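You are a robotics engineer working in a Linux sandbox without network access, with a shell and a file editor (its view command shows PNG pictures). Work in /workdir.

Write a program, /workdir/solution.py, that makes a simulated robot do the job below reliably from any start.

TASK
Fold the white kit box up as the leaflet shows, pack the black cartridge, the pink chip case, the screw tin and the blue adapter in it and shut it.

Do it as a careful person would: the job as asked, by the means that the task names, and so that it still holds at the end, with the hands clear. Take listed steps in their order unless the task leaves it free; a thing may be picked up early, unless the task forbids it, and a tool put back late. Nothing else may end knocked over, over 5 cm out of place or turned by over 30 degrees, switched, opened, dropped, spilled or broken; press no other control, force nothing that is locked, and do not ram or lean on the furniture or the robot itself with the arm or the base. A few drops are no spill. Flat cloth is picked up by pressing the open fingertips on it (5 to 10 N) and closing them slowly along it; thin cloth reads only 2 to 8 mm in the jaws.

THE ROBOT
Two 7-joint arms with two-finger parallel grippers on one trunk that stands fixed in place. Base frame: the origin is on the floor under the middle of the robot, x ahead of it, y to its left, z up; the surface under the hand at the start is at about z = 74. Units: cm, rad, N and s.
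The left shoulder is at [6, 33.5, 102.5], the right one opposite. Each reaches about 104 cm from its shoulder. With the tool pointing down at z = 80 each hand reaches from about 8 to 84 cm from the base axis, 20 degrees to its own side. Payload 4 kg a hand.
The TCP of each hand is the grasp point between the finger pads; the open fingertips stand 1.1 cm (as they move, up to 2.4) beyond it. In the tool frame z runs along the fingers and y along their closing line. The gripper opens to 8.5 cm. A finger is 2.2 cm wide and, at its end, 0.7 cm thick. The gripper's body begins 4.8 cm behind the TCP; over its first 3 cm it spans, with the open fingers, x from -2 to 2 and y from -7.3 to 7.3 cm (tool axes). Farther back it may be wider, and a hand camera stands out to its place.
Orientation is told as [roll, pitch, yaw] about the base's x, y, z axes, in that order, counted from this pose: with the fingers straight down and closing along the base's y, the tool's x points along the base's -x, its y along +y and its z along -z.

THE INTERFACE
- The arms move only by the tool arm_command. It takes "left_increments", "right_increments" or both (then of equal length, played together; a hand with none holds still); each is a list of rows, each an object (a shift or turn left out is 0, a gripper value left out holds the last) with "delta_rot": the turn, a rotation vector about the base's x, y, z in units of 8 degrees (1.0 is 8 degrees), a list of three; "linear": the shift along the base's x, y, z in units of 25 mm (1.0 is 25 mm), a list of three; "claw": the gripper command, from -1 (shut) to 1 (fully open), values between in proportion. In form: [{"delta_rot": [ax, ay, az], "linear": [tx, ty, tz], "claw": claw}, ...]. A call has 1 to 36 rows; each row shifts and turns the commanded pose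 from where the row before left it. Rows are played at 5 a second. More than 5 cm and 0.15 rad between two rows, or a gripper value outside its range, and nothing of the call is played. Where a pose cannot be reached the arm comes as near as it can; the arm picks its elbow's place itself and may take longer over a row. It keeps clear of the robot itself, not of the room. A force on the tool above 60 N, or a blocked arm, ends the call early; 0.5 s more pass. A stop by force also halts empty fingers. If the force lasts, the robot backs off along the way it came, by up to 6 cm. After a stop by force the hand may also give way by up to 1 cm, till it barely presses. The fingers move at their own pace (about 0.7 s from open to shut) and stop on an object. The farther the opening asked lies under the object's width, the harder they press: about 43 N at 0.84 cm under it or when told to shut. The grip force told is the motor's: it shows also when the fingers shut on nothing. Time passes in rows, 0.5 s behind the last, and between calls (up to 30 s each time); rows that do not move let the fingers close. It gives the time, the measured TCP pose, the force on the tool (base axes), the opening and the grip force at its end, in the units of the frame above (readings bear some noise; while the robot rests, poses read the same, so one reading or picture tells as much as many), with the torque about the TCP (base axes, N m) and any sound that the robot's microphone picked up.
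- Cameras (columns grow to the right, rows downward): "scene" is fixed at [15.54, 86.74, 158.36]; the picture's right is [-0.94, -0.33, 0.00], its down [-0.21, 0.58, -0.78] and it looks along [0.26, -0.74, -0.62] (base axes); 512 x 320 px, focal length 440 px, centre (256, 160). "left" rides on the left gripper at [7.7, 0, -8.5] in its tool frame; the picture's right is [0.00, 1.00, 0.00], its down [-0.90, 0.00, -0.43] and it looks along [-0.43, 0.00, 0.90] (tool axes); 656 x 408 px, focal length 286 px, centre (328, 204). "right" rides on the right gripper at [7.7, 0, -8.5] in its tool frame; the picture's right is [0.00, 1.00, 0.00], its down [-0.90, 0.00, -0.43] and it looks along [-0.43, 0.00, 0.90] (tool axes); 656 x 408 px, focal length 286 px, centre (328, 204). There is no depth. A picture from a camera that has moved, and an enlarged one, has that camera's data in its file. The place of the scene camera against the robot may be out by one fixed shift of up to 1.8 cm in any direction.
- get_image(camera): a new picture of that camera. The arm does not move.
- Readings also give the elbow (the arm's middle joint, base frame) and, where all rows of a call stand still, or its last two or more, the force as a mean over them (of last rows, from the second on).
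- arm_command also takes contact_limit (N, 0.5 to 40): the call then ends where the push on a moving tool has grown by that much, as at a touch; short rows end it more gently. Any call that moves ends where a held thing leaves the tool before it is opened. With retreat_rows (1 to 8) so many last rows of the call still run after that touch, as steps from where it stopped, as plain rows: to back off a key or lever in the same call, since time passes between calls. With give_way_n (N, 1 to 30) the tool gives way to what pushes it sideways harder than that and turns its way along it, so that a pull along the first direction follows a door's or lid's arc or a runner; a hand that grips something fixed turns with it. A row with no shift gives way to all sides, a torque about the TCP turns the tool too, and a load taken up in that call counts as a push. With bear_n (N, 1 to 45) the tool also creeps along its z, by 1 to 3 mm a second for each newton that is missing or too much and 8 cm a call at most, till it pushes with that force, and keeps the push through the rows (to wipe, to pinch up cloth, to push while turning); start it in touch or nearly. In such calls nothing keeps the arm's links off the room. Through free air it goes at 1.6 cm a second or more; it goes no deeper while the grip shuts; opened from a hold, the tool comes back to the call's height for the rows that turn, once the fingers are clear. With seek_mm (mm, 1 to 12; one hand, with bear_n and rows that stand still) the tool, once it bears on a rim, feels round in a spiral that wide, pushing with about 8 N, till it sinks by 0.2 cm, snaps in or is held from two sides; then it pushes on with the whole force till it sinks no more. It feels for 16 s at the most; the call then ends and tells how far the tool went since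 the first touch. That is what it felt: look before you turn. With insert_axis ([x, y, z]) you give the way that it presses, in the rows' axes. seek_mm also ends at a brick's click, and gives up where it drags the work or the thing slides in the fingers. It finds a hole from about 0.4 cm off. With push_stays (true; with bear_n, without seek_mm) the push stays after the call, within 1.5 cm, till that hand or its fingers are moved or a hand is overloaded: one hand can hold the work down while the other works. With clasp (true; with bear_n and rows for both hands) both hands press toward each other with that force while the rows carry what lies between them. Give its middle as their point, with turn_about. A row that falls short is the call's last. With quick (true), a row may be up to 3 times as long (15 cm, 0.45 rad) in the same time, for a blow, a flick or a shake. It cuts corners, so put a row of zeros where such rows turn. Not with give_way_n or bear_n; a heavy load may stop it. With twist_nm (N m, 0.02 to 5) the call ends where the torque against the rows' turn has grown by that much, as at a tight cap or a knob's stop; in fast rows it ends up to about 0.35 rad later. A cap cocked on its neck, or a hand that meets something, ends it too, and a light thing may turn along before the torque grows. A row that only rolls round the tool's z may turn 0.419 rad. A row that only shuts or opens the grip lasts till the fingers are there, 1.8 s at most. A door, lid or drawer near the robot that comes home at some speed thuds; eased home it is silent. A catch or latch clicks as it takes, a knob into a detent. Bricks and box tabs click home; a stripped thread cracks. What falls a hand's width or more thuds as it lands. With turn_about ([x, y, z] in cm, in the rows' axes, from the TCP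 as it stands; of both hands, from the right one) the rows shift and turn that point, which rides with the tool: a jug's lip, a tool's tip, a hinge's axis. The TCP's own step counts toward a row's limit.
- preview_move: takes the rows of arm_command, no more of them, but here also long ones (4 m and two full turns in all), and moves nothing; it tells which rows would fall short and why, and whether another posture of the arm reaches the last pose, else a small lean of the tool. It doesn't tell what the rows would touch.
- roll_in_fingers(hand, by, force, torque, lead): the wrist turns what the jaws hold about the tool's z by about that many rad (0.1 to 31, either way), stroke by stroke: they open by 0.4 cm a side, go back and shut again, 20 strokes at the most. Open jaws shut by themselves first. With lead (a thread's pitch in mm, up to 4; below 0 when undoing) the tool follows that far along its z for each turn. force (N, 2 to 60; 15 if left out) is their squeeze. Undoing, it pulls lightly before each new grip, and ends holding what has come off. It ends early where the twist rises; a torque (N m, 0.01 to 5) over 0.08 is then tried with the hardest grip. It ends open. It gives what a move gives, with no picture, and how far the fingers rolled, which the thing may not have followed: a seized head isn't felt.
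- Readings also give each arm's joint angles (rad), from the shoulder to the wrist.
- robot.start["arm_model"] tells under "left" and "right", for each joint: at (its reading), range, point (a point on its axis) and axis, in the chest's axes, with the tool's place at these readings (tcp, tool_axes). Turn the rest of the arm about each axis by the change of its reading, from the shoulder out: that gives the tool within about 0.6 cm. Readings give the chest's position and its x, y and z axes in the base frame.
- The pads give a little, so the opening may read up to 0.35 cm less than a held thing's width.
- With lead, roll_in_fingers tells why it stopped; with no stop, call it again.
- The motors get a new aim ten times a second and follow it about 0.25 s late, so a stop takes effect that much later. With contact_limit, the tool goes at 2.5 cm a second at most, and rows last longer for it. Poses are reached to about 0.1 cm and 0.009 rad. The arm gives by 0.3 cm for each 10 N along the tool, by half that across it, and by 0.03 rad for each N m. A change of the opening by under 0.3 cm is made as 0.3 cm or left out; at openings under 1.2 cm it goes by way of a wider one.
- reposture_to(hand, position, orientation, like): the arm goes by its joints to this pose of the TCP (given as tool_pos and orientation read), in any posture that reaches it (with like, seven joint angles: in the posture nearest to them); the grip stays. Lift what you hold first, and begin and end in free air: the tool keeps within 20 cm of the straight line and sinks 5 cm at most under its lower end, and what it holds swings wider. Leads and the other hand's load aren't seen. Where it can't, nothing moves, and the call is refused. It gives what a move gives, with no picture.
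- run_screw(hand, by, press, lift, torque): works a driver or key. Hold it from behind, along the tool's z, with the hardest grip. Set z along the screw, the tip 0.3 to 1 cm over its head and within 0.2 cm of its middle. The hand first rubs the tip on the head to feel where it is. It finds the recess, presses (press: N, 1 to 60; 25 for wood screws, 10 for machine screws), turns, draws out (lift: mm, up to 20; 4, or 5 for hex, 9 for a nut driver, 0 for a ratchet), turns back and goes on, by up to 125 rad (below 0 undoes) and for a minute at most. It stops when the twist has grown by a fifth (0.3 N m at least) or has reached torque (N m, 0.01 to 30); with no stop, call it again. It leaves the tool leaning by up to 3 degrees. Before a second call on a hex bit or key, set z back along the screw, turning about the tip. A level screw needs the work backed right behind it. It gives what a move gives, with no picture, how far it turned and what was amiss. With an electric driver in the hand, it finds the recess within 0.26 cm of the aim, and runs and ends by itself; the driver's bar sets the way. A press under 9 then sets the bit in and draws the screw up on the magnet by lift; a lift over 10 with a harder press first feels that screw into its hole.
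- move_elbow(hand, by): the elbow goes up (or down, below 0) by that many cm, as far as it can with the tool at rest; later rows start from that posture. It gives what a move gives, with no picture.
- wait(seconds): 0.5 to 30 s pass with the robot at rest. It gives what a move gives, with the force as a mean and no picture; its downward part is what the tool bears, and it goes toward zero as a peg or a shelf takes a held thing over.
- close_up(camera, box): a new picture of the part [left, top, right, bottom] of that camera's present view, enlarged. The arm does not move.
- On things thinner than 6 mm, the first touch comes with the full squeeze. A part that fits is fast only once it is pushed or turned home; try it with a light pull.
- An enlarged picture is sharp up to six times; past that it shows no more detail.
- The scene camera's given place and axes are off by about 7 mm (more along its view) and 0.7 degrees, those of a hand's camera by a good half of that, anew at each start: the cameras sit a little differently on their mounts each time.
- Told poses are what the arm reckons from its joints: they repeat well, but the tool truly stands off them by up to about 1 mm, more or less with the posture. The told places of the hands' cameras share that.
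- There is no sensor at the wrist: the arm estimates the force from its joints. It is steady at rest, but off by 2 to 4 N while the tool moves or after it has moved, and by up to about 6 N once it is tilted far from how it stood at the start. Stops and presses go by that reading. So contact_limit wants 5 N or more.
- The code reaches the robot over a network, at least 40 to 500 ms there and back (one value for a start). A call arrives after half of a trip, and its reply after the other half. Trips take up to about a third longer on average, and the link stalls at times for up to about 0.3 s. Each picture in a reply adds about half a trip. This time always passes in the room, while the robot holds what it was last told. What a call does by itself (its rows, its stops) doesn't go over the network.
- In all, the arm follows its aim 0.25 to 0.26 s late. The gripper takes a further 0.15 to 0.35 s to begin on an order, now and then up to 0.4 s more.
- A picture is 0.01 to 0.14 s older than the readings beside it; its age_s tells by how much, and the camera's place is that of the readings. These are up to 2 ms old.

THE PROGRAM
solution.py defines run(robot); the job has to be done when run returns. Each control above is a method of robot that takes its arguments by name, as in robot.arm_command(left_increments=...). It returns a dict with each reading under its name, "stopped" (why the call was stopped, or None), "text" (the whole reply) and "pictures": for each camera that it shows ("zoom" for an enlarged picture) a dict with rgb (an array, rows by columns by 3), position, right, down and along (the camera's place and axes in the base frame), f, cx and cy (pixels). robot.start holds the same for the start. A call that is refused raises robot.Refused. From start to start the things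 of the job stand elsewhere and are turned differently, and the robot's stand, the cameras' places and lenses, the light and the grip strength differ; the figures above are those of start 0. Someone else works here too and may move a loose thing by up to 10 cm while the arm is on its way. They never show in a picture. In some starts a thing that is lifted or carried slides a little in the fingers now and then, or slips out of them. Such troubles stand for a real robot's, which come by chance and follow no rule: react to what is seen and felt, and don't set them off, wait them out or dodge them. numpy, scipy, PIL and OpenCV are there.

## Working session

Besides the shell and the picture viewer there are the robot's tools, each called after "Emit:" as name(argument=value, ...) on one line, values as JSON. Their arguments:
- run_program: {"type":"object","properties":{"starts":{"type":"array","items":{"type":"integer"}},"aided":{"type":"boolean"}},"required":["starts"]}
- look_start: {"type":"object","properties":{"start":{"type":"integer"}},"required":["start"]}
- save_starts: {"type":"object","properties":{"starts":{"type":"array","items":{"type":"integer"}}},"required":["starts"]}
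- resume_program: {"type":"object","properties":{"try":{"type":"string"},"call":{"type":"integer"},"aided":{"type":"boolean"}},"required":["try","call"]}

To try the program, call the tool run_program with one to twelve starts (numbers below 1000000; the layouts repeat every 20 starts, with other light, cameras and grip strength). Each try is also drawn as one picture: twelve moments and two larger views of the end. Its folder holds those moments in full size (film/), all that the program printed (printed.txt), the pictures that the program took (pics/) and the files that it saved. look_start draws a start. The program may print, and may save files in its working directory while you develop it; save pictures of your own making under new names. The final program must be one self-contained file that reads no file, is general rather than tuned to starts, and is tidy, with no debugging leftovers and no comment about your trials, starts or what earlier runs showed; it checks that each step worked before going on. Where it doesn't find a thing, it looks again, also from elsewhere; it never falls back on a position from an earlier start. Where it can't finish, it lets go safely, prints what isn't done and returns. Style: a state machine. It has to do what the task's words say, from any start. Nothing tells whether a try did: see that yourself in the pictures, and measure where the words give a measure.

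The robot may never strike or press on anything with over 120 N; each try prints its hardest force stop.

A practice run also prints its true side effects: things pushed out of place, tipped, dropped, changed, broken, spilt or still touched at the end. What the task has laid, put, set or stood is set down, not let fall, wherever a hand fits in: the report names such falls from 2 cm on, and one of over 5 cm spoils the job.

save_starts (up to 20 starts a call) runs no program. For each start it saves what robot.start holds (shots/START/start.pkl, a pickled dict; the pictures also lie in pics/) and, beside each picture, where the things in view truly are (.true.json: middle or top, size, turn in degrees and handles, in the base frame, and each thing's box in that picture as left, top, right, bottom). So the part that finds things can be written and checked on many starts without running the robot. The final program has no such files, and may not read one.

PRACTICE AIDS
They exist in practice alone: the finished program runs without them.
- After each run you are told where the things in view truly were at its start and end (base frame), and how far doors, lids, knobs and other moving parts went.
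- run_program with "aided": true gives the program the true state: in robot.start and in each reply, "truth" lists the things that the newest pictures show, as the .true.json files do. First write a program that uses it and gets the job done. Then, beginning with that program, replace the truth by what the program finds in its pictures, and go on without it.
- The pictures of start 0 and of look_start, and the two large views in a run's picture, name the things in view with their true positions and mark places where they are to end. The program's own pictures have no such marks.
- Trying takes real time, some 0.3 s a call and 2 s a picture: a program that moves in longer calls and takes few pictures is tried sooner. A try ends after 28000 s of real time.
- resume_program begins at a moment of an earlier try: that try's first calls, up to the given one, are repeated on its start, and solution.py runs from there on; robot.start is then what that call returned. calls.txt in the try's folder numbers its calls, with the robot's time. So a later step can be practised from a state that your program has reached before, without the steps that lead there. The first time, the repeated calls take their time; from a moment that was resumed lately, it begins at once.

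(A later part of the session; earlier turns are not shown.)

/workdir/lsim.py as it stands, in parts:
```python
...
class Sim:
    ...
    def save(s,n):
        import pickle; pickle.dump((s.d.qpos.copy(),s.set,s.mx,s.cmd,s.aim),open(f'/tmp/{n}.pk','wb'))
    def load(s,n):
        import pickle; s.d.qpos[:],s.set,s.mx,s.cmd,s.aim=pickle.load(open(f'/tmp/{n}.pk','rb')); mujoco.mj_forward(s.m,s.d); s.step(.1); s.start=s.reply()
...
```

```bash
cd /workdir && cat lsim.py; ls shots/2 shots/2/pics; cat shots/2/pics/000_scene.true.json | head -c 3500
```

```text
"""My own rough model of the blank and two floating grippers, built from measurements."""
import mujoco, numpy as np, sys, cv2, copy
from scipy.spatial.transform import Rotation as Ro
from scipy.spatial import ConvexHull
R0=np.diag([-1.,1,-1])
def mir(P): return [(u,-v) for u,v in P]
def sym(P): return P+mir(P)[::-1]
# name: parent, hinge point, axis, outlines (flat coords), crease length
PAN={'box':(None,(0,0),None,[sym([(7.41,8.65),(-6.45,8.65)]),sym([(-6.45,2.95),(-7.41,2.95)]),[(-6.45,6.7),(-6.45,8.65),(-7.41,8.65),(-7.41,6.7)],[(-6.45,-6.7),(-6.45,-8.65),(-7.41,-8.65),(-7.41,-6.7)],sym([(-6.98,8.65),(-7.41,8.65)])],0),
 'front wall':('box',(-7.41,0),(0,1),[sym([(-7.41,8.65),(-8.0,8.9),(-11.85,8.9)])],17.3),
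 'wall top':('front wall',(-11.71,0),(0,1),[sym([(-11.71,8.45),(-12.4,8.45)])],16.9),
 'inner wall':('wall top',(-12.4,0),(0,1),[sym([(-12.4,8.45),(-16.55,8.2)]),[(-16.5,3.05),(-16.85,3.2),(-16.85,6.4),(-16.5,6.55)],mir([(-16.5,3.05),(-16.85,3.2),(-16.85,6.4),(-16.5,6.55)])],16.9),
 'back wall':('box',(7.41,0),(0,-1),[sym([(7.41,8.72),(11.85,8.72)])],17.3),
 'lid':('back wall',(11.7,0),(0,-1),[sym([(11.7,8.33),(25.6,8.33)])],16.6),
 'lid flap':('lid',(25.51,0),(0,-1),[sym([(25.51,7.8),(28.95,6.6)])],15.6)}
for n,s in (('left',1),('right',-1)):
    m=(lambda P:P) if s>0 else mir
    PAN[n+' side']=('box',(0,8.65*s),(s,0),[m([(-7.2,8.65),(7.2,8.65),(7.2,13.0),(-7.2,13.0)])],14.4)
    PAN[n+' front ear']=(n+' side',(-7.06,10.85*s),(0,1),[m([(-7.06,9.0),(-12.7,9.0),(-12.7,11.85),(-10.7,12.85),(-7.06,12.85)])],3.85)
    PAN[n+' back ear']=(n+' side',(7.06,10.85*s),(0,-1),[m([(7.06,9.0),(12.15,9.0),(12.15,11.85),(10.15,12.85),(7.06,12.85)])],3.85)
    PAN[n+' lid wing']=('lid',(18.6,8.22*s),(s,0),[m([(12.35,8.22),(12.5,8.95),(13.1,9.75),(14.0,10.5),(16.3,11.72),(23.55,11.72),(24.95,8.22)])],12.6)
def f(a): return ' '.join(f'{x:.6f}' for x in np.ravel(a))
def circ(y,z,r,n=8): return [(y+r*np.cos(a),z+r*np.sin(a)) for a in np.arange(n)*2*np.pi/n]
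def prism(P,w): return [(x,y,z) for y,z in P for x in (-w,w)]
def cyl(r,z0,z1): return [(x,y,z) for x,y in circ(0,0,r,12) for z in (z0,z1)]
def cube(lo,hi): return [(x,y,z) for x in (lo[0],hi[0]) for y in (lo[1],hi[1]) for z in (lo[2],hi[2])]
ITEMS={'black cartridge':(4.6,5.8,1.8),'pink chip case':(3.8,5.6,2.0),'screw tin':(4.4,4.4,2.1),'blue adapter':(3.4,5.4,1.7)}
class Refused(Exception): pass
class Sim:
    Refused=Refused
    def __init__(s,box=(43,0,0),items=None,mu=0.45,my=0.011,keep=0.56,err=(0,0,0)):
        s.mesh={}; s.my=my; s.keep=keep; s.err=np.array(err,float)
        def geom(name,V,kind):
            s.mesh[name]=np.array(V,float)/100
            return f'<geom name="{name}" type="mesh" mesh="{name}" class="{kind}"/>'
        def panel(n):
            par,h,ax,out,L=PAN[n]; h=np.array(h,float)
            g=''.join(geom(f'{n}|{i}',[(u-h[0],v-h[1],z) for u,v in P for z in (-.15,.15)],'card') for i,P in enumerate(out))
            k=''.join(panel(c) for c in PAN if PAN[c][0]==n)
            if par is None: return f'<body name="{n}" pos="{box[0]/100} {box[1]/100} .7415" euler="0 0 {np.radians(box[2])}"><joint type="free" damping="1e-4" armature="2e-5"/>{g}{k}</body>'
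            return f'<body name="{n}" pos="{f((h-PAN[par][1])/100)} 0"><joint name="{n}" axis="{ax[0]} {ax[1]} 0" damping="{L*1.5e-4}" armature="2e-5"/>{g}{k}</body>'
        W=panel('box'); eq=''; act=''; exc=''
        for h,p in (('left',(52,15,101)),('right',(49,-23,103))):
            g=geom(h+' palm',prism([(1.5,-4.8),(-1.5,-4.8),(4,-7.8),(-4,-7.8)],1.4)+cyl(3.75,-9.6,-14),h)+geom(h+' wrist',cyl(4.3,-14,-34),h)+geom(h+' plug',cube((-5.3,-1.6,-12),(-3,1.6,-8.3)),h)+geom(h+' camera',cube((6.3,-1.6,-11.8),(10.2,1.6,-7.9)),h)+geom(h+' vision',cube((3,-4.6,-17.5),(8.3,4.6,-13.5)),h)
            for sg,t in ((1,'a'),(-1,'b')):
                M=lambda P:[(sg*y,z) for y,z in P]; n=h+t; J=lambda q,d:f'<joint name="{n}{q}" axis="{sg*d} 0 0" armature="1e-3" damping=".02"/>'
                g+=f'<body pos="0 {sg*.0132} -.0775">{J("0",1)}'+geom(n+' link',prism(M(circ(0,0,.6)+circ(1.9,2.2,.6)),1.9)+prism(M(circ(3.7,4.4,.6)),1.4),h)
                g+=f'<body pos="0 {sg*.037} .044">{J("1",-1)}'+geom(n+' back',prism(M([(-.1,3.85),(.35,3.85),(.5,3.4)]+circ(0,0,.55)+circ(1.8,-.65,.5)),.72),h)+geom(n+' pad',prism(M([(-.76,.7),(-.12,.7),(-.12,4.45),(-.76,4.45)]),1.1),h+'pad')+'</body></body>'
                g+=f'<body pos="0 {sg*.0306} -.0835">{J("2",1)}'+geom(n+' driver',prism(M(circ(0,0,.8)+circ(3.15,-.37,.5)+circ(2.5,1,.5)),.55),h)+f'<body pos="0 {sg*.0315} -.0037">{J("3",-1)}'+geom(n+' coupler',prism(M(circ(0,0,.55)+circ(.6,4.75,.55)),1.35),h)+'</body></body>'
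                for q,c in (('1',1),('2',.93),('3',.2)): eq+=f'<joint joint1="{n}{q}" joint2="{n}0" polycoef="0 {c} 0 0 0"/>'
            eq+=f'<joint joint1="{h}b0" joint2="{h}a0"/>'; act+=f'<position joint="{h}a0" kp="100" kv="2" forcerange="-4.5 4.5"/>'
            W+=f'<body name="{h}" pos="{f(np.array(p)/100)}" quat="0 0 1 0"><freejoint name="{h}"/><inertial pos="0 0 0" mass="2" diaginertia=".02 .02 .02"/>{g}</body>'
        for n,(u,v,a) in (items or {}).items():
            d=np.array(ITEMS[n])/2
            W+=f'<body name="{n}" pos="{u/100} {v/100} {.7401+d[2]/100}" euler="0 0 {np.radians(a)}"><freejoint/>'+geom(n,cyl(d[0],-d[2],d[2]) if 'tin' in n else cube(-d,d),'item')+'</body>'
        xml=f'''<mujoco><compiler angle="radian"/><option timestep=".002" integrator="implicitfast" cone="elliptic" impratio="10"/><default><geom solref=".005 1" solimp=".99 .999 .0005" friction="{mu}"/><equality solref=".005 1" solimp=".99 .999 .001"/>
        <default class="card"><geom density="150" contype="1" conaffinity="7"/></default><default class="item"><geom density="700" contype="1" conaffinity="7"/></default>
        <default class="left"><geom density="10" contype="2" conaffinity="5" friction=".6"/><default class="leftpad"><geom friction=".75"/></default></default><default class="right"><geom density="10" contype="4" conaffinity="3" friction=".6"/><default class="rightpad"><geom friction=".75"/></default></default></default>
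        <asset>{''.join(f'<mesh name="{n}" vertex="{f(V)}"/>' for n,V in s.mesh.items())}</asset><worldbody><geom name="table" type="plane" size="2 2 1" pos="0 0 .74" contype="1" conaffinity="7"/>{W}</worldbody><equality>{eq}</equality><actuator>{act}</actuator></mujoco>'''
        s.m=m=mujoco.MjModel.from_xml_string(xml); s.d=d=mujoco.MjData(m); mujoco.mj_forward(m,d)
        s.hn=[n for n in PAN if PAN[n][0]]; s.ji=np.array([m.joint(n).id for n in s.hn]); s.qi=m.jnt_qposadr[s.ji]; s.L=np.array([PAN[n][4] for n in s.hn])
        s.set=np.zeros(len(s.hn)); s.mx=np.zeros(len(s.hn)); s.t=0
        s.cmd={h:[d.body(h).xpos.copy()*100,R0.copy(),1.] for h in ('left','right')}; s.aim=copy.deepcopy(s.cmd); s.F={h:np.zeros(6) for h in s.cmd}; s.touch={}
        s.crease(); s.start=s.reply()
    def crease(s):
        q=np.degrees(s.d.qpos[s.qi]); s.mx=np.maximum(s.mx,abs(q)); g=lambda a:np.maximum(.3*a,s.keep*(a-11))
        s.set=np.maximum(s.set,np.where(q>0,g(abs(q)),-1e9)); dl=np.maximum(4,s.mx-g(s.mx)); s.set=np.minimum(s.set,q+np.maximum(dl*.6,3))
        s.m.jnt_stiffness[s.ji]=s.my*s.L/np.radians(dl); s.m.qpos_spring[s.qi]=np.radians(s.set)
    def step(s,T,to=None):
        n=int(round(T/.01)); a0=copy.deepcopy(s.aim); to=to or s.aim; m,d=s.m,s.d
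        rv={h:Ro.from_matrix(to[h][1]@a0[h][1].T).as_rotvec() for h in a0}
        for k in range(1,n+1):
            s.crease()
            for i,h in enumerate(a0):
                t=k/n; p=a0[h][0]+(to[h][0]-a0[h][0])*t; R=Ro.from_rotvec(rv[h]*t).as_matrix()@a0[h][1]; c=a0[h][2]+(to[h][2]-a0[h][2])*t
                s.aim[h]=[p,R,c]; b=d.body(h); Q=b.xmat.reshape(3,3); j=m.jnt_dofadr[m.joint(h).id]
                e=(p+s.err)/100-b.xpos; F=e*np.array([1400,1400,2400]); Tq=30*Ro.from_matrix(R@Q.T).as_rotvec(); s.F[h]=-np.r_[F,Tq]
                d.xfrc_applied[b.id]=np.r_[F+[0,0,9.81*m.body_subtreemass[b.id]]-80*(d.qvel[j:j+3]-(to[h][0]-a0[h][0])/100/T),Tq-1.2*(Q@d.qvel[j+3:j+6]-rv[h]/T)]
                d.ctrl[i]=np.arctan2(3.7,4.4)-np.arcsin((4.26*(c+1)/2-.56)/5.75)
            mujoco.mj_step(m,d,5)
            if k%5==0:
                w=np.zeros(6)
                for i in range(d.ncon):
                    a,b=sorted(m.geom(g).name.split('|')[0] for g in d.contact[i].geom)
                    if 'table' in (a,b) and not ('pad' in a or 'camera' in a or 'coupler' in a or 'vision' in a): continue
                    mujoco.mj_contactForce(m,d,i,w)
                    if w[0]>.2: s.touch[a+'/'+b]=max(s.touch.get(a+'/'+b,0),w[0])
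        s.t+=T
    def reply(s,stop=None):
        r={'stopped':stop,'text':'','clock':s.t,'pictures':{}}; d=s.d
        for h in s.cmd:
            b=d.body(h); r[h+'_tool_pos']=list(b.xpos*100-s.err); r[h+'_orientation']=list(Ro.from_matrix(b.xmat.reshape(3,3)@R0).as_euler('xyz')); r[h+'_force']=list(s.F[h][:3]); r[h+'_torque']=list(s.F[h][3:])
            r[h+'_grip_width']=round(max(0,2*(.56+5.75*np.sin(np.arctan2(3.7,4.4)-d.joint(h+'a0').qpos[0]))),2)
        T=[{'name':'white kit box '+n,'now':float(np.degrees(d.qpos[q]))} for n,q in zip(s.hn,s.qi)]
        for n in ['box']+[n for n in ITEMS if n in s.mesh]:
            b=d.body(n); R=b.xmat.reshape(3,3); T.append({'name':'white kit box' if n=='box' else n,'centre':list(b.xpos*100),'yaw':np.degrees(np.arctan2(R[1,0],R[0,0]))-90*(n=='box'),'tilt':int(np.degrees(np.arccos(min(1,R[2,2]))))})
        r['truth']=T; return r
    def arm_command(s,left_increments=None,right_increments=None,contact_limit=None,**k):
        rows={h:r for h,r in (('left',left_increments),('right',right_increments)) if r}; stop=None; F0=copy.deepcopy(s.F)
        for i in range(len(next(iter(rows.values())))):
            for h,r in rows.items():
                r=r[i]; c=s.cmd[h]; s.cmd[h]=[c[0]+2.5*np.array(r.get('linear',[0,0,0])),Ro.from_rotvec(np.radians(8)*np.array(r.get('delta_rot',[0,0,0]),float)).as_matrix()@c[1],r.get('claw',c[2])]
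            s.step(.2,copy.deepcopy(s.cmd))
            if any(np.linalg.norm(s.F[h][:3])>60 or (contact_limit and np.linalg.norm((s.F[h]-F0[h])[:3])>contact_limit) for h in rows):
                stop='force'
                for h in rows: s.cmd[h][0]=s.d.body(h).xpos*100-s.err; s.aim[h][0]=s.cmd[h][0].copy()
                break
        s.step(.3); return s.reply(stop)
    def save(s,n):
        import pickle; pickle.dump((s.d.qpos.copy(),s.set,s.mx,s.cmd,s.aim),open(f'/tmp/{n}.pk','wb'))
    def load(s,n):
        import pickle; s.d.qpos[:],s.set,s.mx,s.cmd,s.aim=pickle.load(open(f'/tmp/{n}.pk','rb')); mujoco.mj_forward(s.m,s.d); s.step(.1); s.start=s.reply()
    def wait(s,seconds): s.step(min(seconds,2)); return s.reply()
    def contacts(s):
        t=s.touch; s.touch={}; return ' '.join(f'{k}:{v:.0f}' for k,v in t.items() if v>(25 if any(q in k for q in (' pad','a back','b back')) else 4 if not any(q in k for q in ('coupler','link','palm','camera','plug','vision','wrist','driver')) else 0)).replace('left','L').replace('right','R')
    def draw(s,az,el,c=None,k=13,size=(440,360)):
        c=s.d.body('box').xpos*100+[0,0,5] if c is None else np.array(c); az,el=np.radians([az,el])
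        e=np.array([np.cos(az)*np.cos(el),np.sin(az)*np.cos(el),np.sin(el)]); r=np.array([-np.sin(az),np.cos(az),0]); u=np.cross(e,r)
        im=np.full((size[1],size[0],3),(120,160,200),'u1'); Z=np.full(im.shape[:2],-1e9); yy,xx=np.mgrid[:size[1],:size[0]]
        for gi,(n,V) in enumerate(s.mesh.items()):
            b=s.d.body(s.m.geom(n).bodyid[0]); P=(V@b.xmat.reshape(3,3).T+b.xpos)*100-c; Q=np.c_[size[0]/2+k*P@r,size[1]/2-k*P@u,P@e]; Hh=ConvexHull(P)
            col=np.array((255,255,255)) if '|' in n else np.array((90,200,90)) if n in ITEMS else np.array((150,90,60) if n[0]=='l' else (70,70,160))
            if '|' in n: col=col-np.array([(hash(n.split('|')[0])>>q)%50 for q in (0,8,16)])
            for t,q in zip(Hh.simplices,Hh.equations):
                if q[:3]@e<1e-3: continue
                M=np.zeros(Z.shape,'u1'); cv2.fillConvexPoly(M,np.round(Q[t,:2]*16).astype('i4'),1,shift=4); I=np.nonzero(M)
                z=-(q[3]+(q[:3]@r)*(xx[I]-size[0]/2)/k-(q[:3]@u)*(yy[I]-size[1]/2)/k)/(q[:3]@e); z=np.clip(z,Q[t,2].min(),Q[t,2].max()); ok=z>Z[I]; I=(I[0][ok],I[1][ok]); Z[I]=z[ok]; im[I]=col*(.68+.3*q[:3]@[.35,.45,.8])
        return im
if __name__=='__main__':
    import solution
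    r=Sim(**eval('dict('+(sys.argv[1] if len(sys.argv)>1 else '')+')')); solution.run(r)
    if getattr(r,'shots',None):
        S=r.shots; S+=[S[0]*0]*(-len(S)%3); cv2.imwrite('v/a.png',np.vstack([np.hstack(S[i:i+3]) for i in range(0,len(S),3)]))
shots/2:
pics
start.pkl

shots/2/pics:
000_left.json
000_left.png
000_left.true.json
000_right.json
000_right.png
000_right.true.json
000_scene.json
000_scene.png
000_scene.true.json
{"time_s": 0.0, "things": [{"name": "white kit box", "centre": [40.0, 1.7, 74.1], "size": [17.3, 14.8, 0.3], "yaw": -70.0, "tilt": 0, "foot_top_z": [74.0, 74.3], "box": [212, 152, 287, 224]}, {"name": "black cartridge", "centre": [42.4, 26.7, 74.9], "size": [4.6, 5.8, 1.8], "yaw": -58.0, "tilt": 0, "foot_top_z": [74.0, 75.8], "box": [153, 191, 178, 216]}, {"name": "white kit box inside", "top": [40.1, 1.7, 74.3], "size": [14.6, 11.1], "yaw": -70.0}, {"name": "pink chip case", "centre": [55.3, 27.5, 75.0], "size": [3.8, 5.6, 2.0], "yaw": -51.0, "tilt": 0, "foot_top_z": [74.0, 76.0], "box": [143, 155, 165, 175]}, {"name": "screw tin", "centre": [43.1, -23.8, 75.0], "size": [4.4, 4.4, 2.1], "yaw": 172.0, "tilt": 0, "foot_top_z": [74.0, 76.1], "box": [317, 145, 332, 160]}, {"name": "blue adapter", "centre": [32.4, -21.6, 74.8], "size": [3.4, 5.4, 1.7], "yaw": 5.0, "tilt": 0, "foot_top_z": [74.0, 75.7], "box": [321, 179, 340, 194]}, {"name": "white kit box right side", "centre": [43.6, -8.5, 74.1], "moves": "turns", "axis": [-0.94, -0.34, 0.0], "pivot": [42.9, -6.5, 74.1], "now": 0.0, "shut_open": [90.0, 0.0], "box": [258, 146, 297, 188]}, {"name": "white kit box right back ear", "centre": [52.6, -5.3, 74.1], "handles": [[54.1, -4.3, 74.1]], "moves": "turns", "axis": [0.34, -0.94, 0.0], "pivot": [50.3, -6.2, 74.1], "now": 0.0, "shut_open": [90.0, 0.0],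 "box": [249, 136, 268, 152]}, {"name": "white kit box right front ear", "centre": [34.4, -11.8, 74.1], "handles": [[32.3, -12.1, 74.1]], "moves": "turns", "axis": [-0.34, 0.94, 0.0], "pivot": [37.0, -10.9, 74.1], "now": -0.0, "shut_open": [90.0, 0.0], "box": [287, 180, 306, 201]}, {"name": "joystick cover", "centre": [44.5, -38.0, 76.3], "size": [15.2, 10.6, 4.7], "yaw": -88.0, "tilt": 0, "foot_top_z": [74.0, 78.7], "box": [335, 111, 396, 159]}, {"name": "white kit box right lid wing", "centre": [61.1, -1.2, 74.1], "handles": [[62.4, -1.9, 74.1]], "moves": "turns", "axis": [-0.94, -0.34, 0.0], "pivot": [60.3, 0.2, 74.1], "now": 0.0, "shut_open": [90.0, 0.0], "box": [223, 111, 249, 141]}, {"name": "white kit box left back ear", "centre": [45.3, 15.0, 74.1], "handles": [[47.3, 14.8, 74.1]], "moves": "turns", "axis": [0.34, -0.94, 0.0], "pivot": [43.0, 14.3, 74.1], "now": 0.0, "shut_open": [90.0, 0.0], "box": [194, 174, 211, 193]}, {"name": "white kit box left lid wing", "centre": [54.5, 17.3, 74.1], "handles": [[55.0, 18.6, 74.1]], "moves": "turns", "axis": [0.94, 0.34, 0.0], "pivot": [54.8, 15.7, 74.1], "now": 0.0, "shut_open": [90.0, 0.0], "box": [175, 142, 203, 173]}, {"name": "white kit box back wall", "centre": [49.0, 4.9, 74.1], "moves": "turns", "axis": [0.34, -0.94, 0.0], "pivot": [47.0, 4.2, 74.1], "now": -0.0, "shut_open": [90.0, 0.0], "box": [203, 142, 256, 185]}, {"name": "white kit box left side", "centre": [36.3, 11.9, 74.1], "moves": "turns", "axis": [0.94, 0.34, 0.0], "pivot": [37.1, 9.8, 74.1], "now": 0.0, "shut_open": [90.0, 0.0], "box": [200, 186, 240, 232]}, {"name": "fire button", "centre": [32.5, -34.5, 75.4], "size": [2.9, 2.9, 2.8], "yaw": -90.0, "tilt": 0, "foot_top_z": [74.0, 76.8], "box": [365, 168, 376, 178]}]}
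```

View /workdir/v/maps.png

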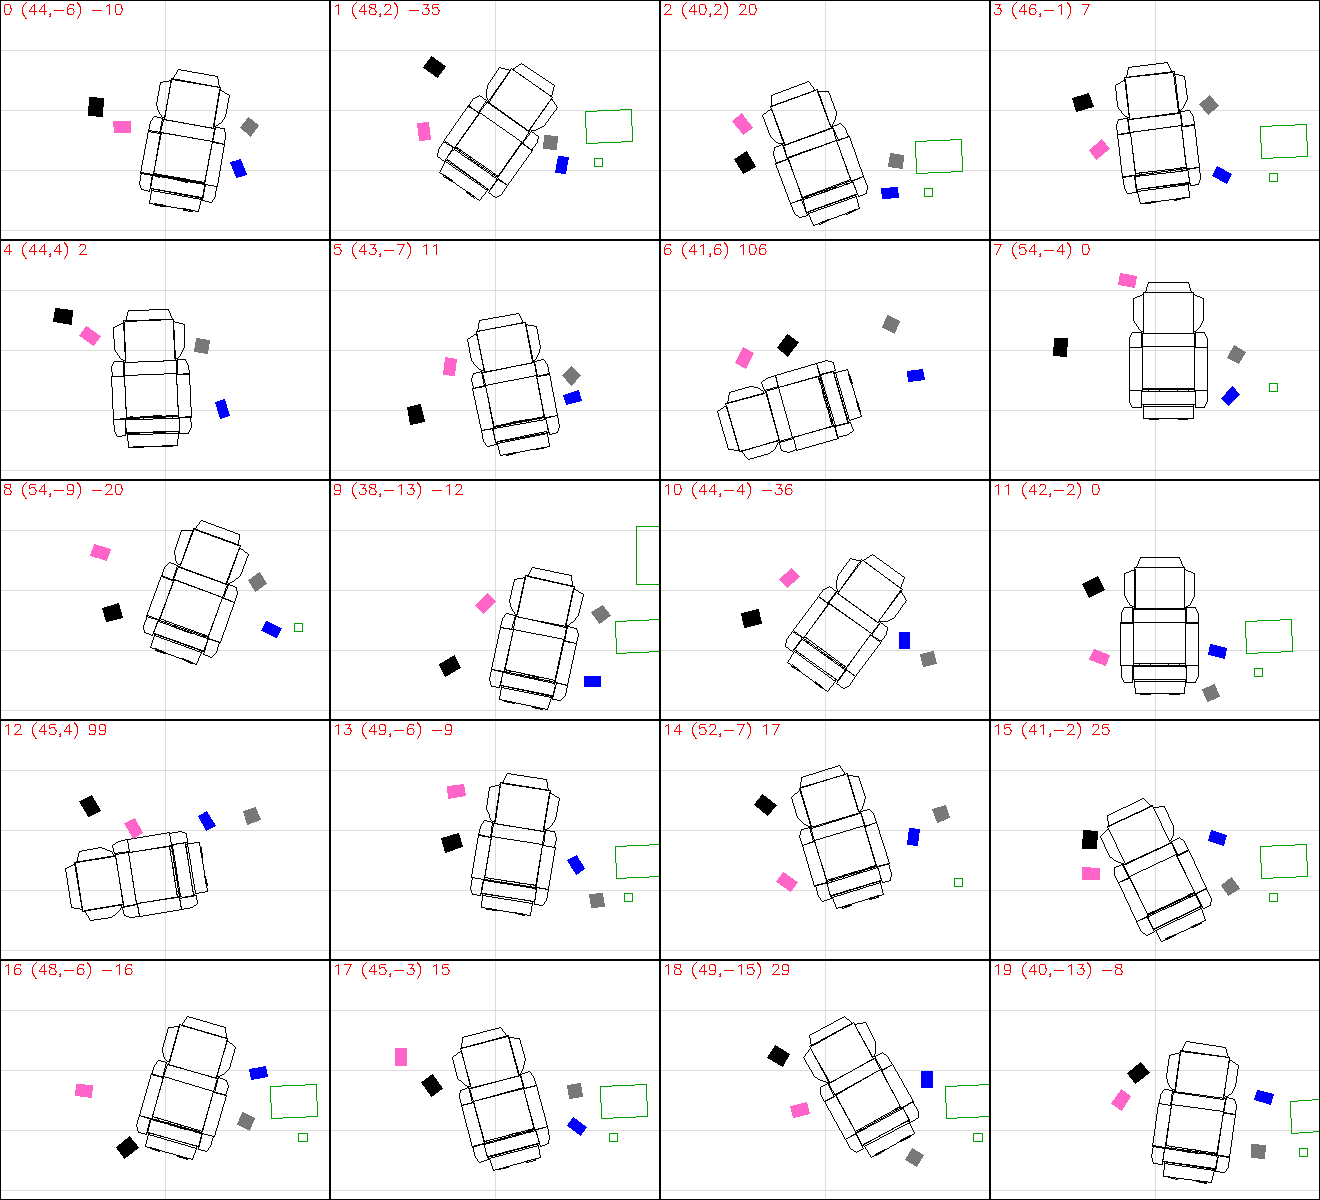

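```bash
cd /workdir && python3 -c "
from PIL import Image
W=Image.new('RGB',(1312,408+640))
W.paste(Image.open('shots/2/pics/000_left.png'),(0,0));W.paste(Image.open('shots/2/pics/000_right.png'),(656,0));W.paste(Image.open('shots/2/pics/000_scene.png').resize((1024,640),Image.LANCZOS),(0,408));W.save('v/a.png')"; nproc; free -g; cat runs/022_start2/printed.txt | cut -c1-200 | tail -22; cat runs/024_start2/printed.txt | cut -c1-200 | tail -22
```

```text
2
               total        used        free      shared  buff/cache   available
Mem:               3           0           3           0           0           3
Swap:              0           0           0
   look scene SL=78 SR=78 fl=96 fr=94 bl=82 br=81 F=79 T=69 I=8 box(40.3 1.6 74.1 y-70 t0)
#2 L[3.4 -0.0 0.4|2 4 28] R[-5.8 0.1 4.6|1 -0 10] SL=88 SR=88 fl=100 fr=99 F=83 T=88 box(0.0 0.0 0.1 y-70 t0)
#3 L[3.4 -0.0 0.4|2 4 28] R[-3.7 0.1 4.5|-4 -0 9] fr=101 F=91 T=84
#4 L[3.4 -0.0 0.4|2 4 28] R[-3.1 0.1 3.3|-1 2 7] SL=91 SR=91 fl=94 fr=94 T=98 I=16
#5 L[3.4 -0.0 0.4|-1 3 28] R[-3.1 0.0 2.1|1 0 7] fl=93 fr=92 I=34
#6 L[3.4 -0.1 0.4|-4 5 28] R[-3.5 0.1 1.2|1 1 5] fl=91 fr=91 I=50
#7 L[3.4 -0.1 0.4|-6 6 34] R[-3.8 0.1 0.8|3 1 7] fl=90 fr=90 I=56
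#8 L[3.4 -0.1 0.4|-11 6 35] R[-4.1 0.0 0.9|13 -1 5] F=88 T=97 I=61
#9 L[3.5 -0.1 0.4|-17 5 35] R[-4.6 0.1 1.3|16 -1 4] T=86 I=78 box(-0.0 -0.1 0.1 y-70 t0)
#10 L[3.9 -0.2 0.4|-20 4 34] R[-5.0 0.1 1.4|21 -0 5] T=75 I=94
#11 L[4.3 -0.3 0.4|-21 1 34] R[-5.5 0.1 1.5|29 1 4] F=90 T=70 I=108
#12 L[4.2 -0.3 0.4|11 -3 25] R[-4.3 -0.0 0.8|-1 -0 0] 
#13 L[4.1 -0.3 0.4|10 -3 25] R[-3.9 -0.1 6.8|-2 -0 2]  box(-0.1 -0.1 0.1 y-70 t0)
   look scene 
   look scene SL=78 SR=78 fl=96 fr=94 bl=82 br=81 F=79 T=69 I=8 box(40.3 1.6 74.1 y-70 t0)
#2 L[3.4 -0.0 0.4|2 4 28] R[-5.8 0.1 4.6|1 -0 10] SL=88 SR=88 fl=100 fr=99 F=83 T=88 box(0.0 0.0 0.1 y-70 t0)
#3 L[3.4 -0.0 0.4|-0 5 28] R[-3.1 0.0 2.1|1 -0 5] SL=91 SR=91 fl=93 fr=93 F=91 T=98 I=35
#4 L[3.4 -0.0 0.4|-6 6 36] R[-3.8 0.1 0.9|4 -1 8] fl=90 fr=90 I=56
#5 L[3.4 -0.1 0.4|-11 7 37] R[-4.1 0.0 0.9|12 1 3] F=88 T=97 I=61
#6 L[3.4 -0.1 0.4|-14 7 37] R[-4.6 0.0 1.1|18 -3 4] T=85 I=78 box(-0.0 -0.1 0.1 y-70 t0)
#7 L[3.5 -0.1 0.4|-17 8 38] R[-5.2 -0.0 1.2|19 -1 3] T=72 I=100
#8 L[3.5 -0.2 0.4|-18 6 37] R[-5.6 -0.0 1.2|21 -1 4] F=90 T=74 I=106
#9 L[3.5 -0.1 0.4|-19 6 38] R[-5.6 -0.0 1.2|28 -1 1] T=76 I=105
  ! ['heard: click, click']
#10 L[3.5 -0.2 0.4|-1 2 27] R[-4.4 -0.0 0.7|-0 -1 1] T=80 I=99
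#11 L[3.5 -0.2 0.4|-1 2 27] R[-7.0 -0.0 5.3|2 2 1] 
#12 L[3.5 -0.2 0.4|-1 2 27] R[-6.9 0.0 4.5|-1 -5 22] T=88 I=91
#13 L[3.5 -0.2 0.4|-1 2 27] R[-7.1 -0.0 7.8|-1 -1 1] 
```

View /workdir/v/a.png

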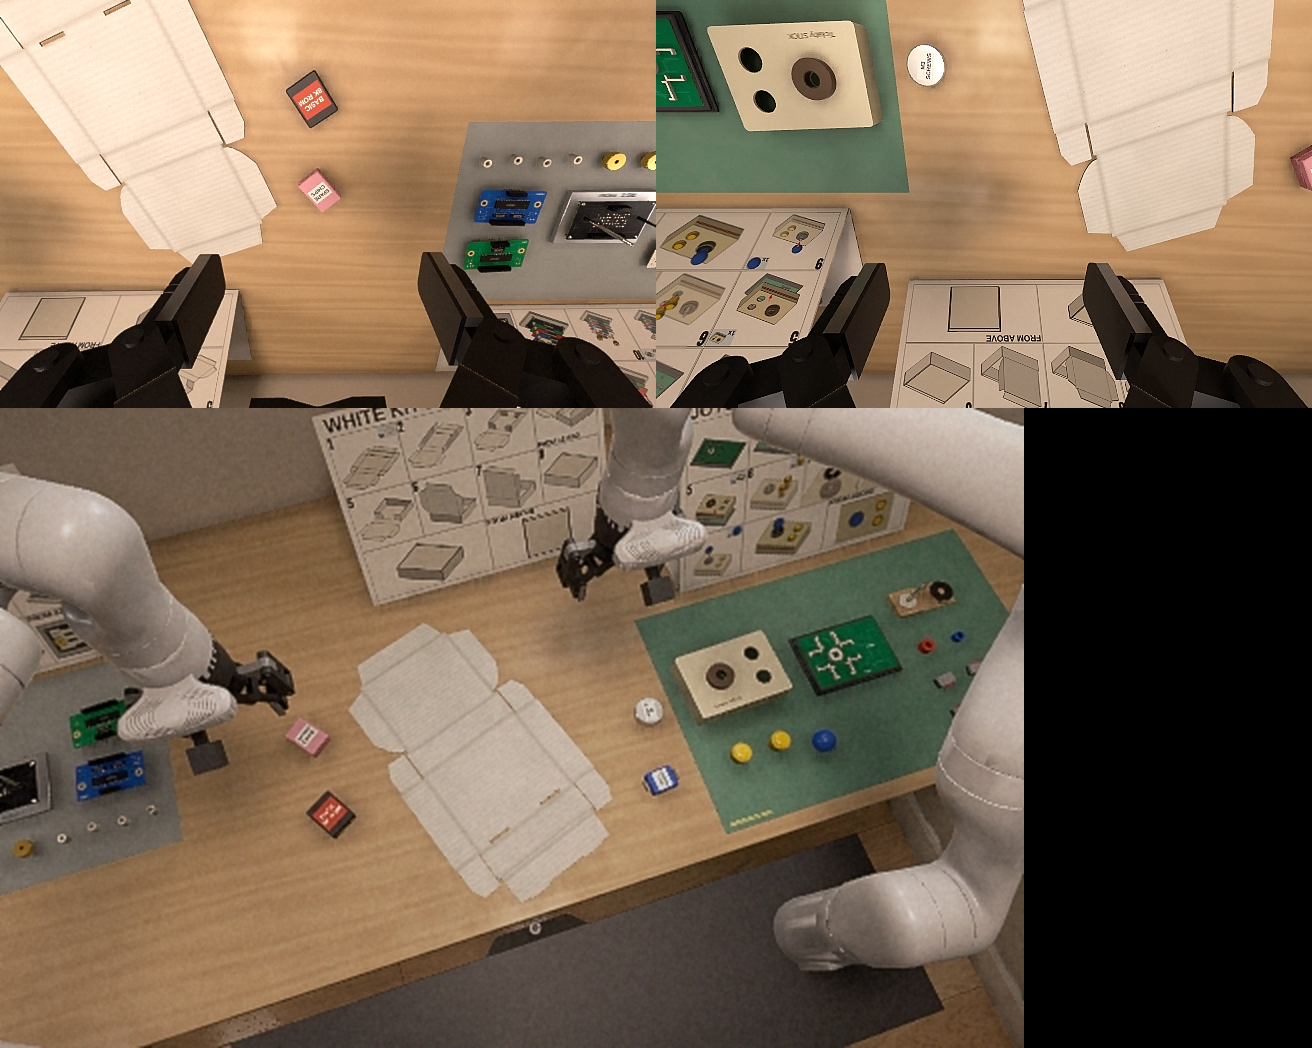

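```bash
cd /workdir && ls runs/036_start2/pics | head -20; head -c 600 runs/036_start2/calls.txt; df -h /workdir | tail -1; du -sh runs; cat runs/034_start2/solution.py | tail -22; cat runs/035_start2/printed.txt | cut -c1-170 | tail -24; python3 - <<'E'
import pickle
s=pickle.load(open('/workdir/shots/2/start.pkl','rb')); print(s.keys()); print({k:(v if k!='rgb' else v.shape) for k,v in s['pictures']['left'].items()})
E
```

```text
155_scene.json
155_scene.png
162_scene.json
162_scene.png
165_scene.json
165_scene.png
1 2.9 s arm_command
2 6.4 s arm_command
3 9.2 s arm_command
4 10.9 s arm_command
5 12.9 s arm_command
6 15.7 s arm_command
7 18.2 s arm_command
8 20.8 s arm_command
9 24.9 s arm_command
10 28.3 s arm_command
11 33.0 s wait
12 35.2 s arm_command
13 36.3 s arm_command
14 38.7 s arm_command
15 41.3 s arm_command
16 47.2 s arm_command
17 50.2 s arm_command
18 53.4 s arm_command
19 55.9 s arm_command
20 61.9 s arm_command
21 65.0 s arm_command
22 69.7 s arm_command
23 73.3 s arm_command
24 76.0 s arm_command
25 77.8 s arm_command
26 80.5 s arm_command
27 83.3 s arm_command
28 85.9 s arm_command
29 /dev/vda        252G  1.7G   80G   3% /
241M	runs
    go([((28.5,0),0),((25.2,0),0)],v=0.6,hold=1)
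    go([edge(a,0,0.3,0.5) for a in (5,10,15,20,25)],v=0.7)
    go([edge(35,0,0.4,0.4),edge(45,5,0.6,0.3)],v=0.7)
    go([edge(52,15,1.5),edge(60,28)]+[(lidpt(8,a-8,12),35) for a in (70,77)],v=1,hold=1)
    go([(lidpt(b,76-b,r),35) for b,r in ((6,9),(4,6),(2,3),(1,1.3))],v=1,hold=1)
    go([(lidpt(b,L,1.3)-[0.3,0],35) for b,L in ((10,68),(20,62),(30,58))],v=0.6)
    go([(lidpt(b,L,1.3)-[0.3,0],35) for b,L in ((42,55),(55,52))],v=0.6,hold=8)
    go([(lidpt(35,45,1.3),35),((12.6,3),35),((12.6,1.3),35)],v=0.8)
    go([(lidpt(b,0,-0.8)-[0.5,0],l) for b,l in ((30,35),(45,35),(60,30),(75,20),(90,10))],v=0.6,hold=15)
    go([(lidpt(b,0,-0.8),l) for b,l in ((70,20),(50,35))]+[((16,4),35)],v=1,hold=5)
def run(robot):
    x=X(robot); x.look(); x.frame()
    fold(x,'right',(20,-8.22),-90,3.5,172,3,9.5)
    fold(x,'left',(20,8.22),90,3.5,172,3,9.5)
    fold(x,'left',(25.51,0),0,3.44,102,0.2,9.5)
    lid_up(x,'left')
    h='left'; go=lambda P,**k:corner(x,h,P,**k); r=1.0
    go([((13,4.3),35),(lidpt(47,42,r),35)],v=0.8)
    go([(lidpt(b,48,r)-[0.3,0],l) for b,l in ((55,35),(62,32),(70,30))],v=0.6)
    go([(lidpt(b,52,r)-[0.4,0],l) for b,l in ((80,30),(90,30))],v=0.6)
    go([(lidpt(90,60,r)-[0.7,1.0],30)],v=0.4,hold=2)
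    x.zoom((3,0,6))
   look right fl=91 bl=90 br=90 F=91 T=88 I=91 B=91 L=62 wl=95 wr=95 fp=53 box(36.2 1.0 74.1 y-70 t0)
#1 L[7.0 -0.1 4.7|8 6 22] R[-7.8 0.1 4.2|-6 -2 22]  box(0.0 0.0 0.1 y-70 t0)
#2 R[-12.9 -0.1 11.2|0 -2 2] SL=89 SR=89 F=89 box(-0.1 -0.1 0.1 y-70 t0)
   look right 
[-0.08  0.13  0.77]
   look right fl=90 box(-0.3 -0.1 0.1 y-70 t0)
#5 R[-7.5 -0.1 9.9|-1 -1 1] 
   look right B=88 L=72 fp=75
#7 R[-7.4 -0.0 8.2|-6 -1 3] 
   look right B=86 L=80 fp=89
#9 R[-7.2 -0.1 6.9|-10 -1 2] 
   look right B=89 L=81 fp=103
#11 R[-7.5 -0.0 4.6|-5 1 2] 
   look right B=91 L=79 fp=96 box(-0.3 -0.2 0.1 y-70 t0)
#13 R[-8.6 -0.0 8.7|0 -0 -0] 
   look right L=92 fp=89 box(-0.4 -0.2 0.1 y-70 t0)
#15 R[-4.6 -0.1 4.2|1 0 2] 
#16 L[8.6 -0.0 12.7|1 1 -4] 
   look right 
   look right fp=88
#19 R[-4.6 -0.1 14.0|0 -1 1] 
wait #20 R[-4.6 -0.1 14.0|0 -1 1] 
   look right 
   look scene 
dict_keys(['stopped', 'text', 'clock', 'left_tool_pos', 'left_orientation', 'left_force', 'left_torque', 'left_grip_width', 'left_grip_force', 'left_joint angles', 'left_elbow', 'right_tool_pos', 'right_orientation', 'right_force', 'right_torque', 'right_grip_width', 'right_grip_force', 'right_joint angles', 'right_elbow', 'chest position', 'chest axes', 'pictures', 'arm_model'])
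{'position': array([ 38.7 ,  28.15, 114.39]), 'right': array([0.0024, 1.    , 0.0017]), 'down': array([ 0.9022, -0.0029,  0.4313]), 'along': array([ 4.313e-01,  5.000e-04, -9.022e-01]), 'f': 285.7, 'cx': 328.0, 'cy': 204.0, 'age_s': 0.119, 'rgb': (408, 656, 3)}
```

```bash
cd /workdir && cat runs/034_start2/printed.txt | cut -c1-170 | tail -75; cat e.py
```

```text
   look scene SL=90 SR=90 fl=90 bl=82 br=81 F=89 T=88 I=91 box(35.8 0.9 74.1 y-70 t0)
#7 L[20.1 1.2 0.6|-7 15 25] R[19.9 -12.9 0.0|-2 -14 4]  box(0.0 0.0 0.2 y-70 t0)
#8 L[20.2 1.2 0.6|-6 15 25] R[19.9 -12.1 2.3|-3 -13 4] wr=41
#9 L[20.2 1.2 0.6|-4 4 22] R[19.9 -14.0 0.0|-1 2 1] wr=18
#10 L[20.2 1.2 0.6|-5 7 22] R[19.9 -9.6 2.6|-1 -5 1] wr=90
#11 L[20.2 1.2 0.6|-5 4 21] R[19.9 -7.0 0.8|-2 -1 4] wr=168
#12 L[20.2 1.2 0.6|-5 4 21] R[19.8 -11.9 8.0|-0 0 1] wr=96
#18 L[20.0 12.7 0.0|2 17 4] R[20.1 -1.4 0.6|-9 -11 23]  box(0.1 -0.0 0.2 y-70 t0)
#19 L[20.1 11.8 2.4|-0 16 3] R[20.2 -1.5 0.6|-8 -11 23] wl=42 box(0.2 -0.1 0.2 y-70 t0)
#20 L[20.0 13.8 0.0|-2 2 0] R[20.2 -1.5 0.6|-7 -4 22] wl=18
#21 L[20.0 9.3 2.6|-1 6 -1] R[20.2 -1.5 0.6|-7 -5 22] wl=90
#22 L[20.0 6.8 0.9|1 3 3] R[20.2 -1.5 0.6|-7 -4 22] wl=166
#23 L[20.0 11.8 8.1|-2 1 -2] R[20.2 -1.5 0.6|-7 -4 22] wl=95
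#29 L[30.2 0.0 0.5|19 -2 -1] R[16.3 0.0 0.6|-13 -4 26] fp=7
#30 L[28.9 0.0 2.9|9 3 4] R[16.3 0.0 0.6|-13 -3 25] fp=53
#31 L[31.1 -0.0 0.0|-2 -0 0] R[16.3 0.0 0.6|-2 -2 22] fp=25
#32 L[26.6 0.1 2.7|4 2 -3] R[16.3 0.0 0.6|-5 -1 21] fp=96
#33 L[26.5 0.0 2.7|4 2 -3] R[16.3 0.0 0.6|-3 -1 22] fp=98
#34 L[29.1 -0.1 8.1|-1 3 -1] R[16.3 0.0 0.6|-3 -1 22] fp=54
#39 R[-7.4 -0.0 4.3|-9 -3 22] F=91 box(0.3 -0.0 0.1 y-70 t0)
   look right fp=90
#42 L[27.0 -0.0 0.2|10 -1 -2] 
   look right B=5 L=20 fp=66
#44 L[25.7 -0.0 6.3|10 2 2] 
   look right B=9 L=38 fp=54
#46 L[22.3 -0.0 9.8|2 1 -1] 
   look right B=14 L=63 box(0.3 -0.0 0.2 y-70 t0)
#48 L[15.4 -0.1 11.7|4 1 -3] 
   look right B=4 L=72 box(0.3 -0.0 0.1 y-70 t0)
#50 L[13.2 -0.0 0.7|5 0 -1] 
   look right SR=89 fl=91 bl=84 br=83 B=33 L=62
#52 L[12.2 0.0 2.8|7 1 -4] 
   look right bl=87 br=87 B=61 L=55
#54 L[10.4 0.0 4.2|5 0 -1] 
   look right bl=83 br=83 B=31 L=39
#56 L[13.4 -0.0 0.6|-0 2 -1] 
   look right bl=90 br=90 B=91 L=37 box(0.3 -0.0 0.5 y-70 t3)
#58 L[8.7 -0.1 3.5|9 1 -2] 
   look right bl=86 br=86 B=47 L=36 box(0.4 0.1 0.1 y-70 t0)
#60 L[16.9 -0.1 3.3|0 2 -5] 
   look right B=54
#62 L[11.4 -0.1 3.6|3 -0 -3] 
   look right bl=89 br=89 B=81
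#64 L[9.2 -0.1 4.5|3 1 -2] 
   look right bl=90 br=90 B=91 L=60
#66 L[7.4 -0.1 4.8|7 1 1] 
   look right L=62
#68 L[7.4 -0.2 4.7|8 6 22] 
   look scene  box(0.4 -0.0 0.1 y-70 t0)
def run(robot):
    x=X(robot); x.look(); x.frame()
    for q in H: up(x,q,13); x.sync(q)
    J=lambda h:print('   j',np.degrees(x.s[h+'_joint angles']).round(),x.s[h+'_elbow'])
    x.go(left=((10,30,16),),right=spin(x,'right',90,(-7.06,0,12)),w=0.14); J('right')
    x.go(right=[(None,None,-0.1),((-7.06,0,1.5),None,-0.1)],hold=2)
    x.go(right=(None,None,-0.8),hold=6); print(x.s['right_grip_force'])
    x.go(right=[((0,-4,1.5),cam(90+10)),((3,-8,1.5),cam(90+20))],v=1,w=0.04,hold=2); x.look()
    x.go(right=(None,None,-0.1),hold=6); up(x,'right',14); x.look(); x.frame()
    x.F=(np.array([0,0,74.]),np.eye(3))
    x.go(right=spin(x,'right',180,(30,-8,14)),w=0.14); J('right')
    r=robot.preview_move(right_increments=[{'delta_rot':[0,0,20/8]}]*5); print(r)
    r=robot.preview_move(right_increments=[{'linear':[4,0,0]}]*6,left_increments=[{'linear':[0,0,0]}]*6); print(r['text'])
    r=robot.preview_move(right_increments=[{'linear':[0,2,0]}]*6,left_increments=[{'linear':[-1,-2,0]}]*6); print(r['text'])
    for c in (200,220,240,260,280,200): x.go(right=(None,cam(c)),w=0.14); J('right'); print(np.degrees(x.s['right_orientation']))
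    x.go(right=((85,-8,14),),v=4); J('right')
    x.go(right=((40,-8,14),),v=4); J('right')
```

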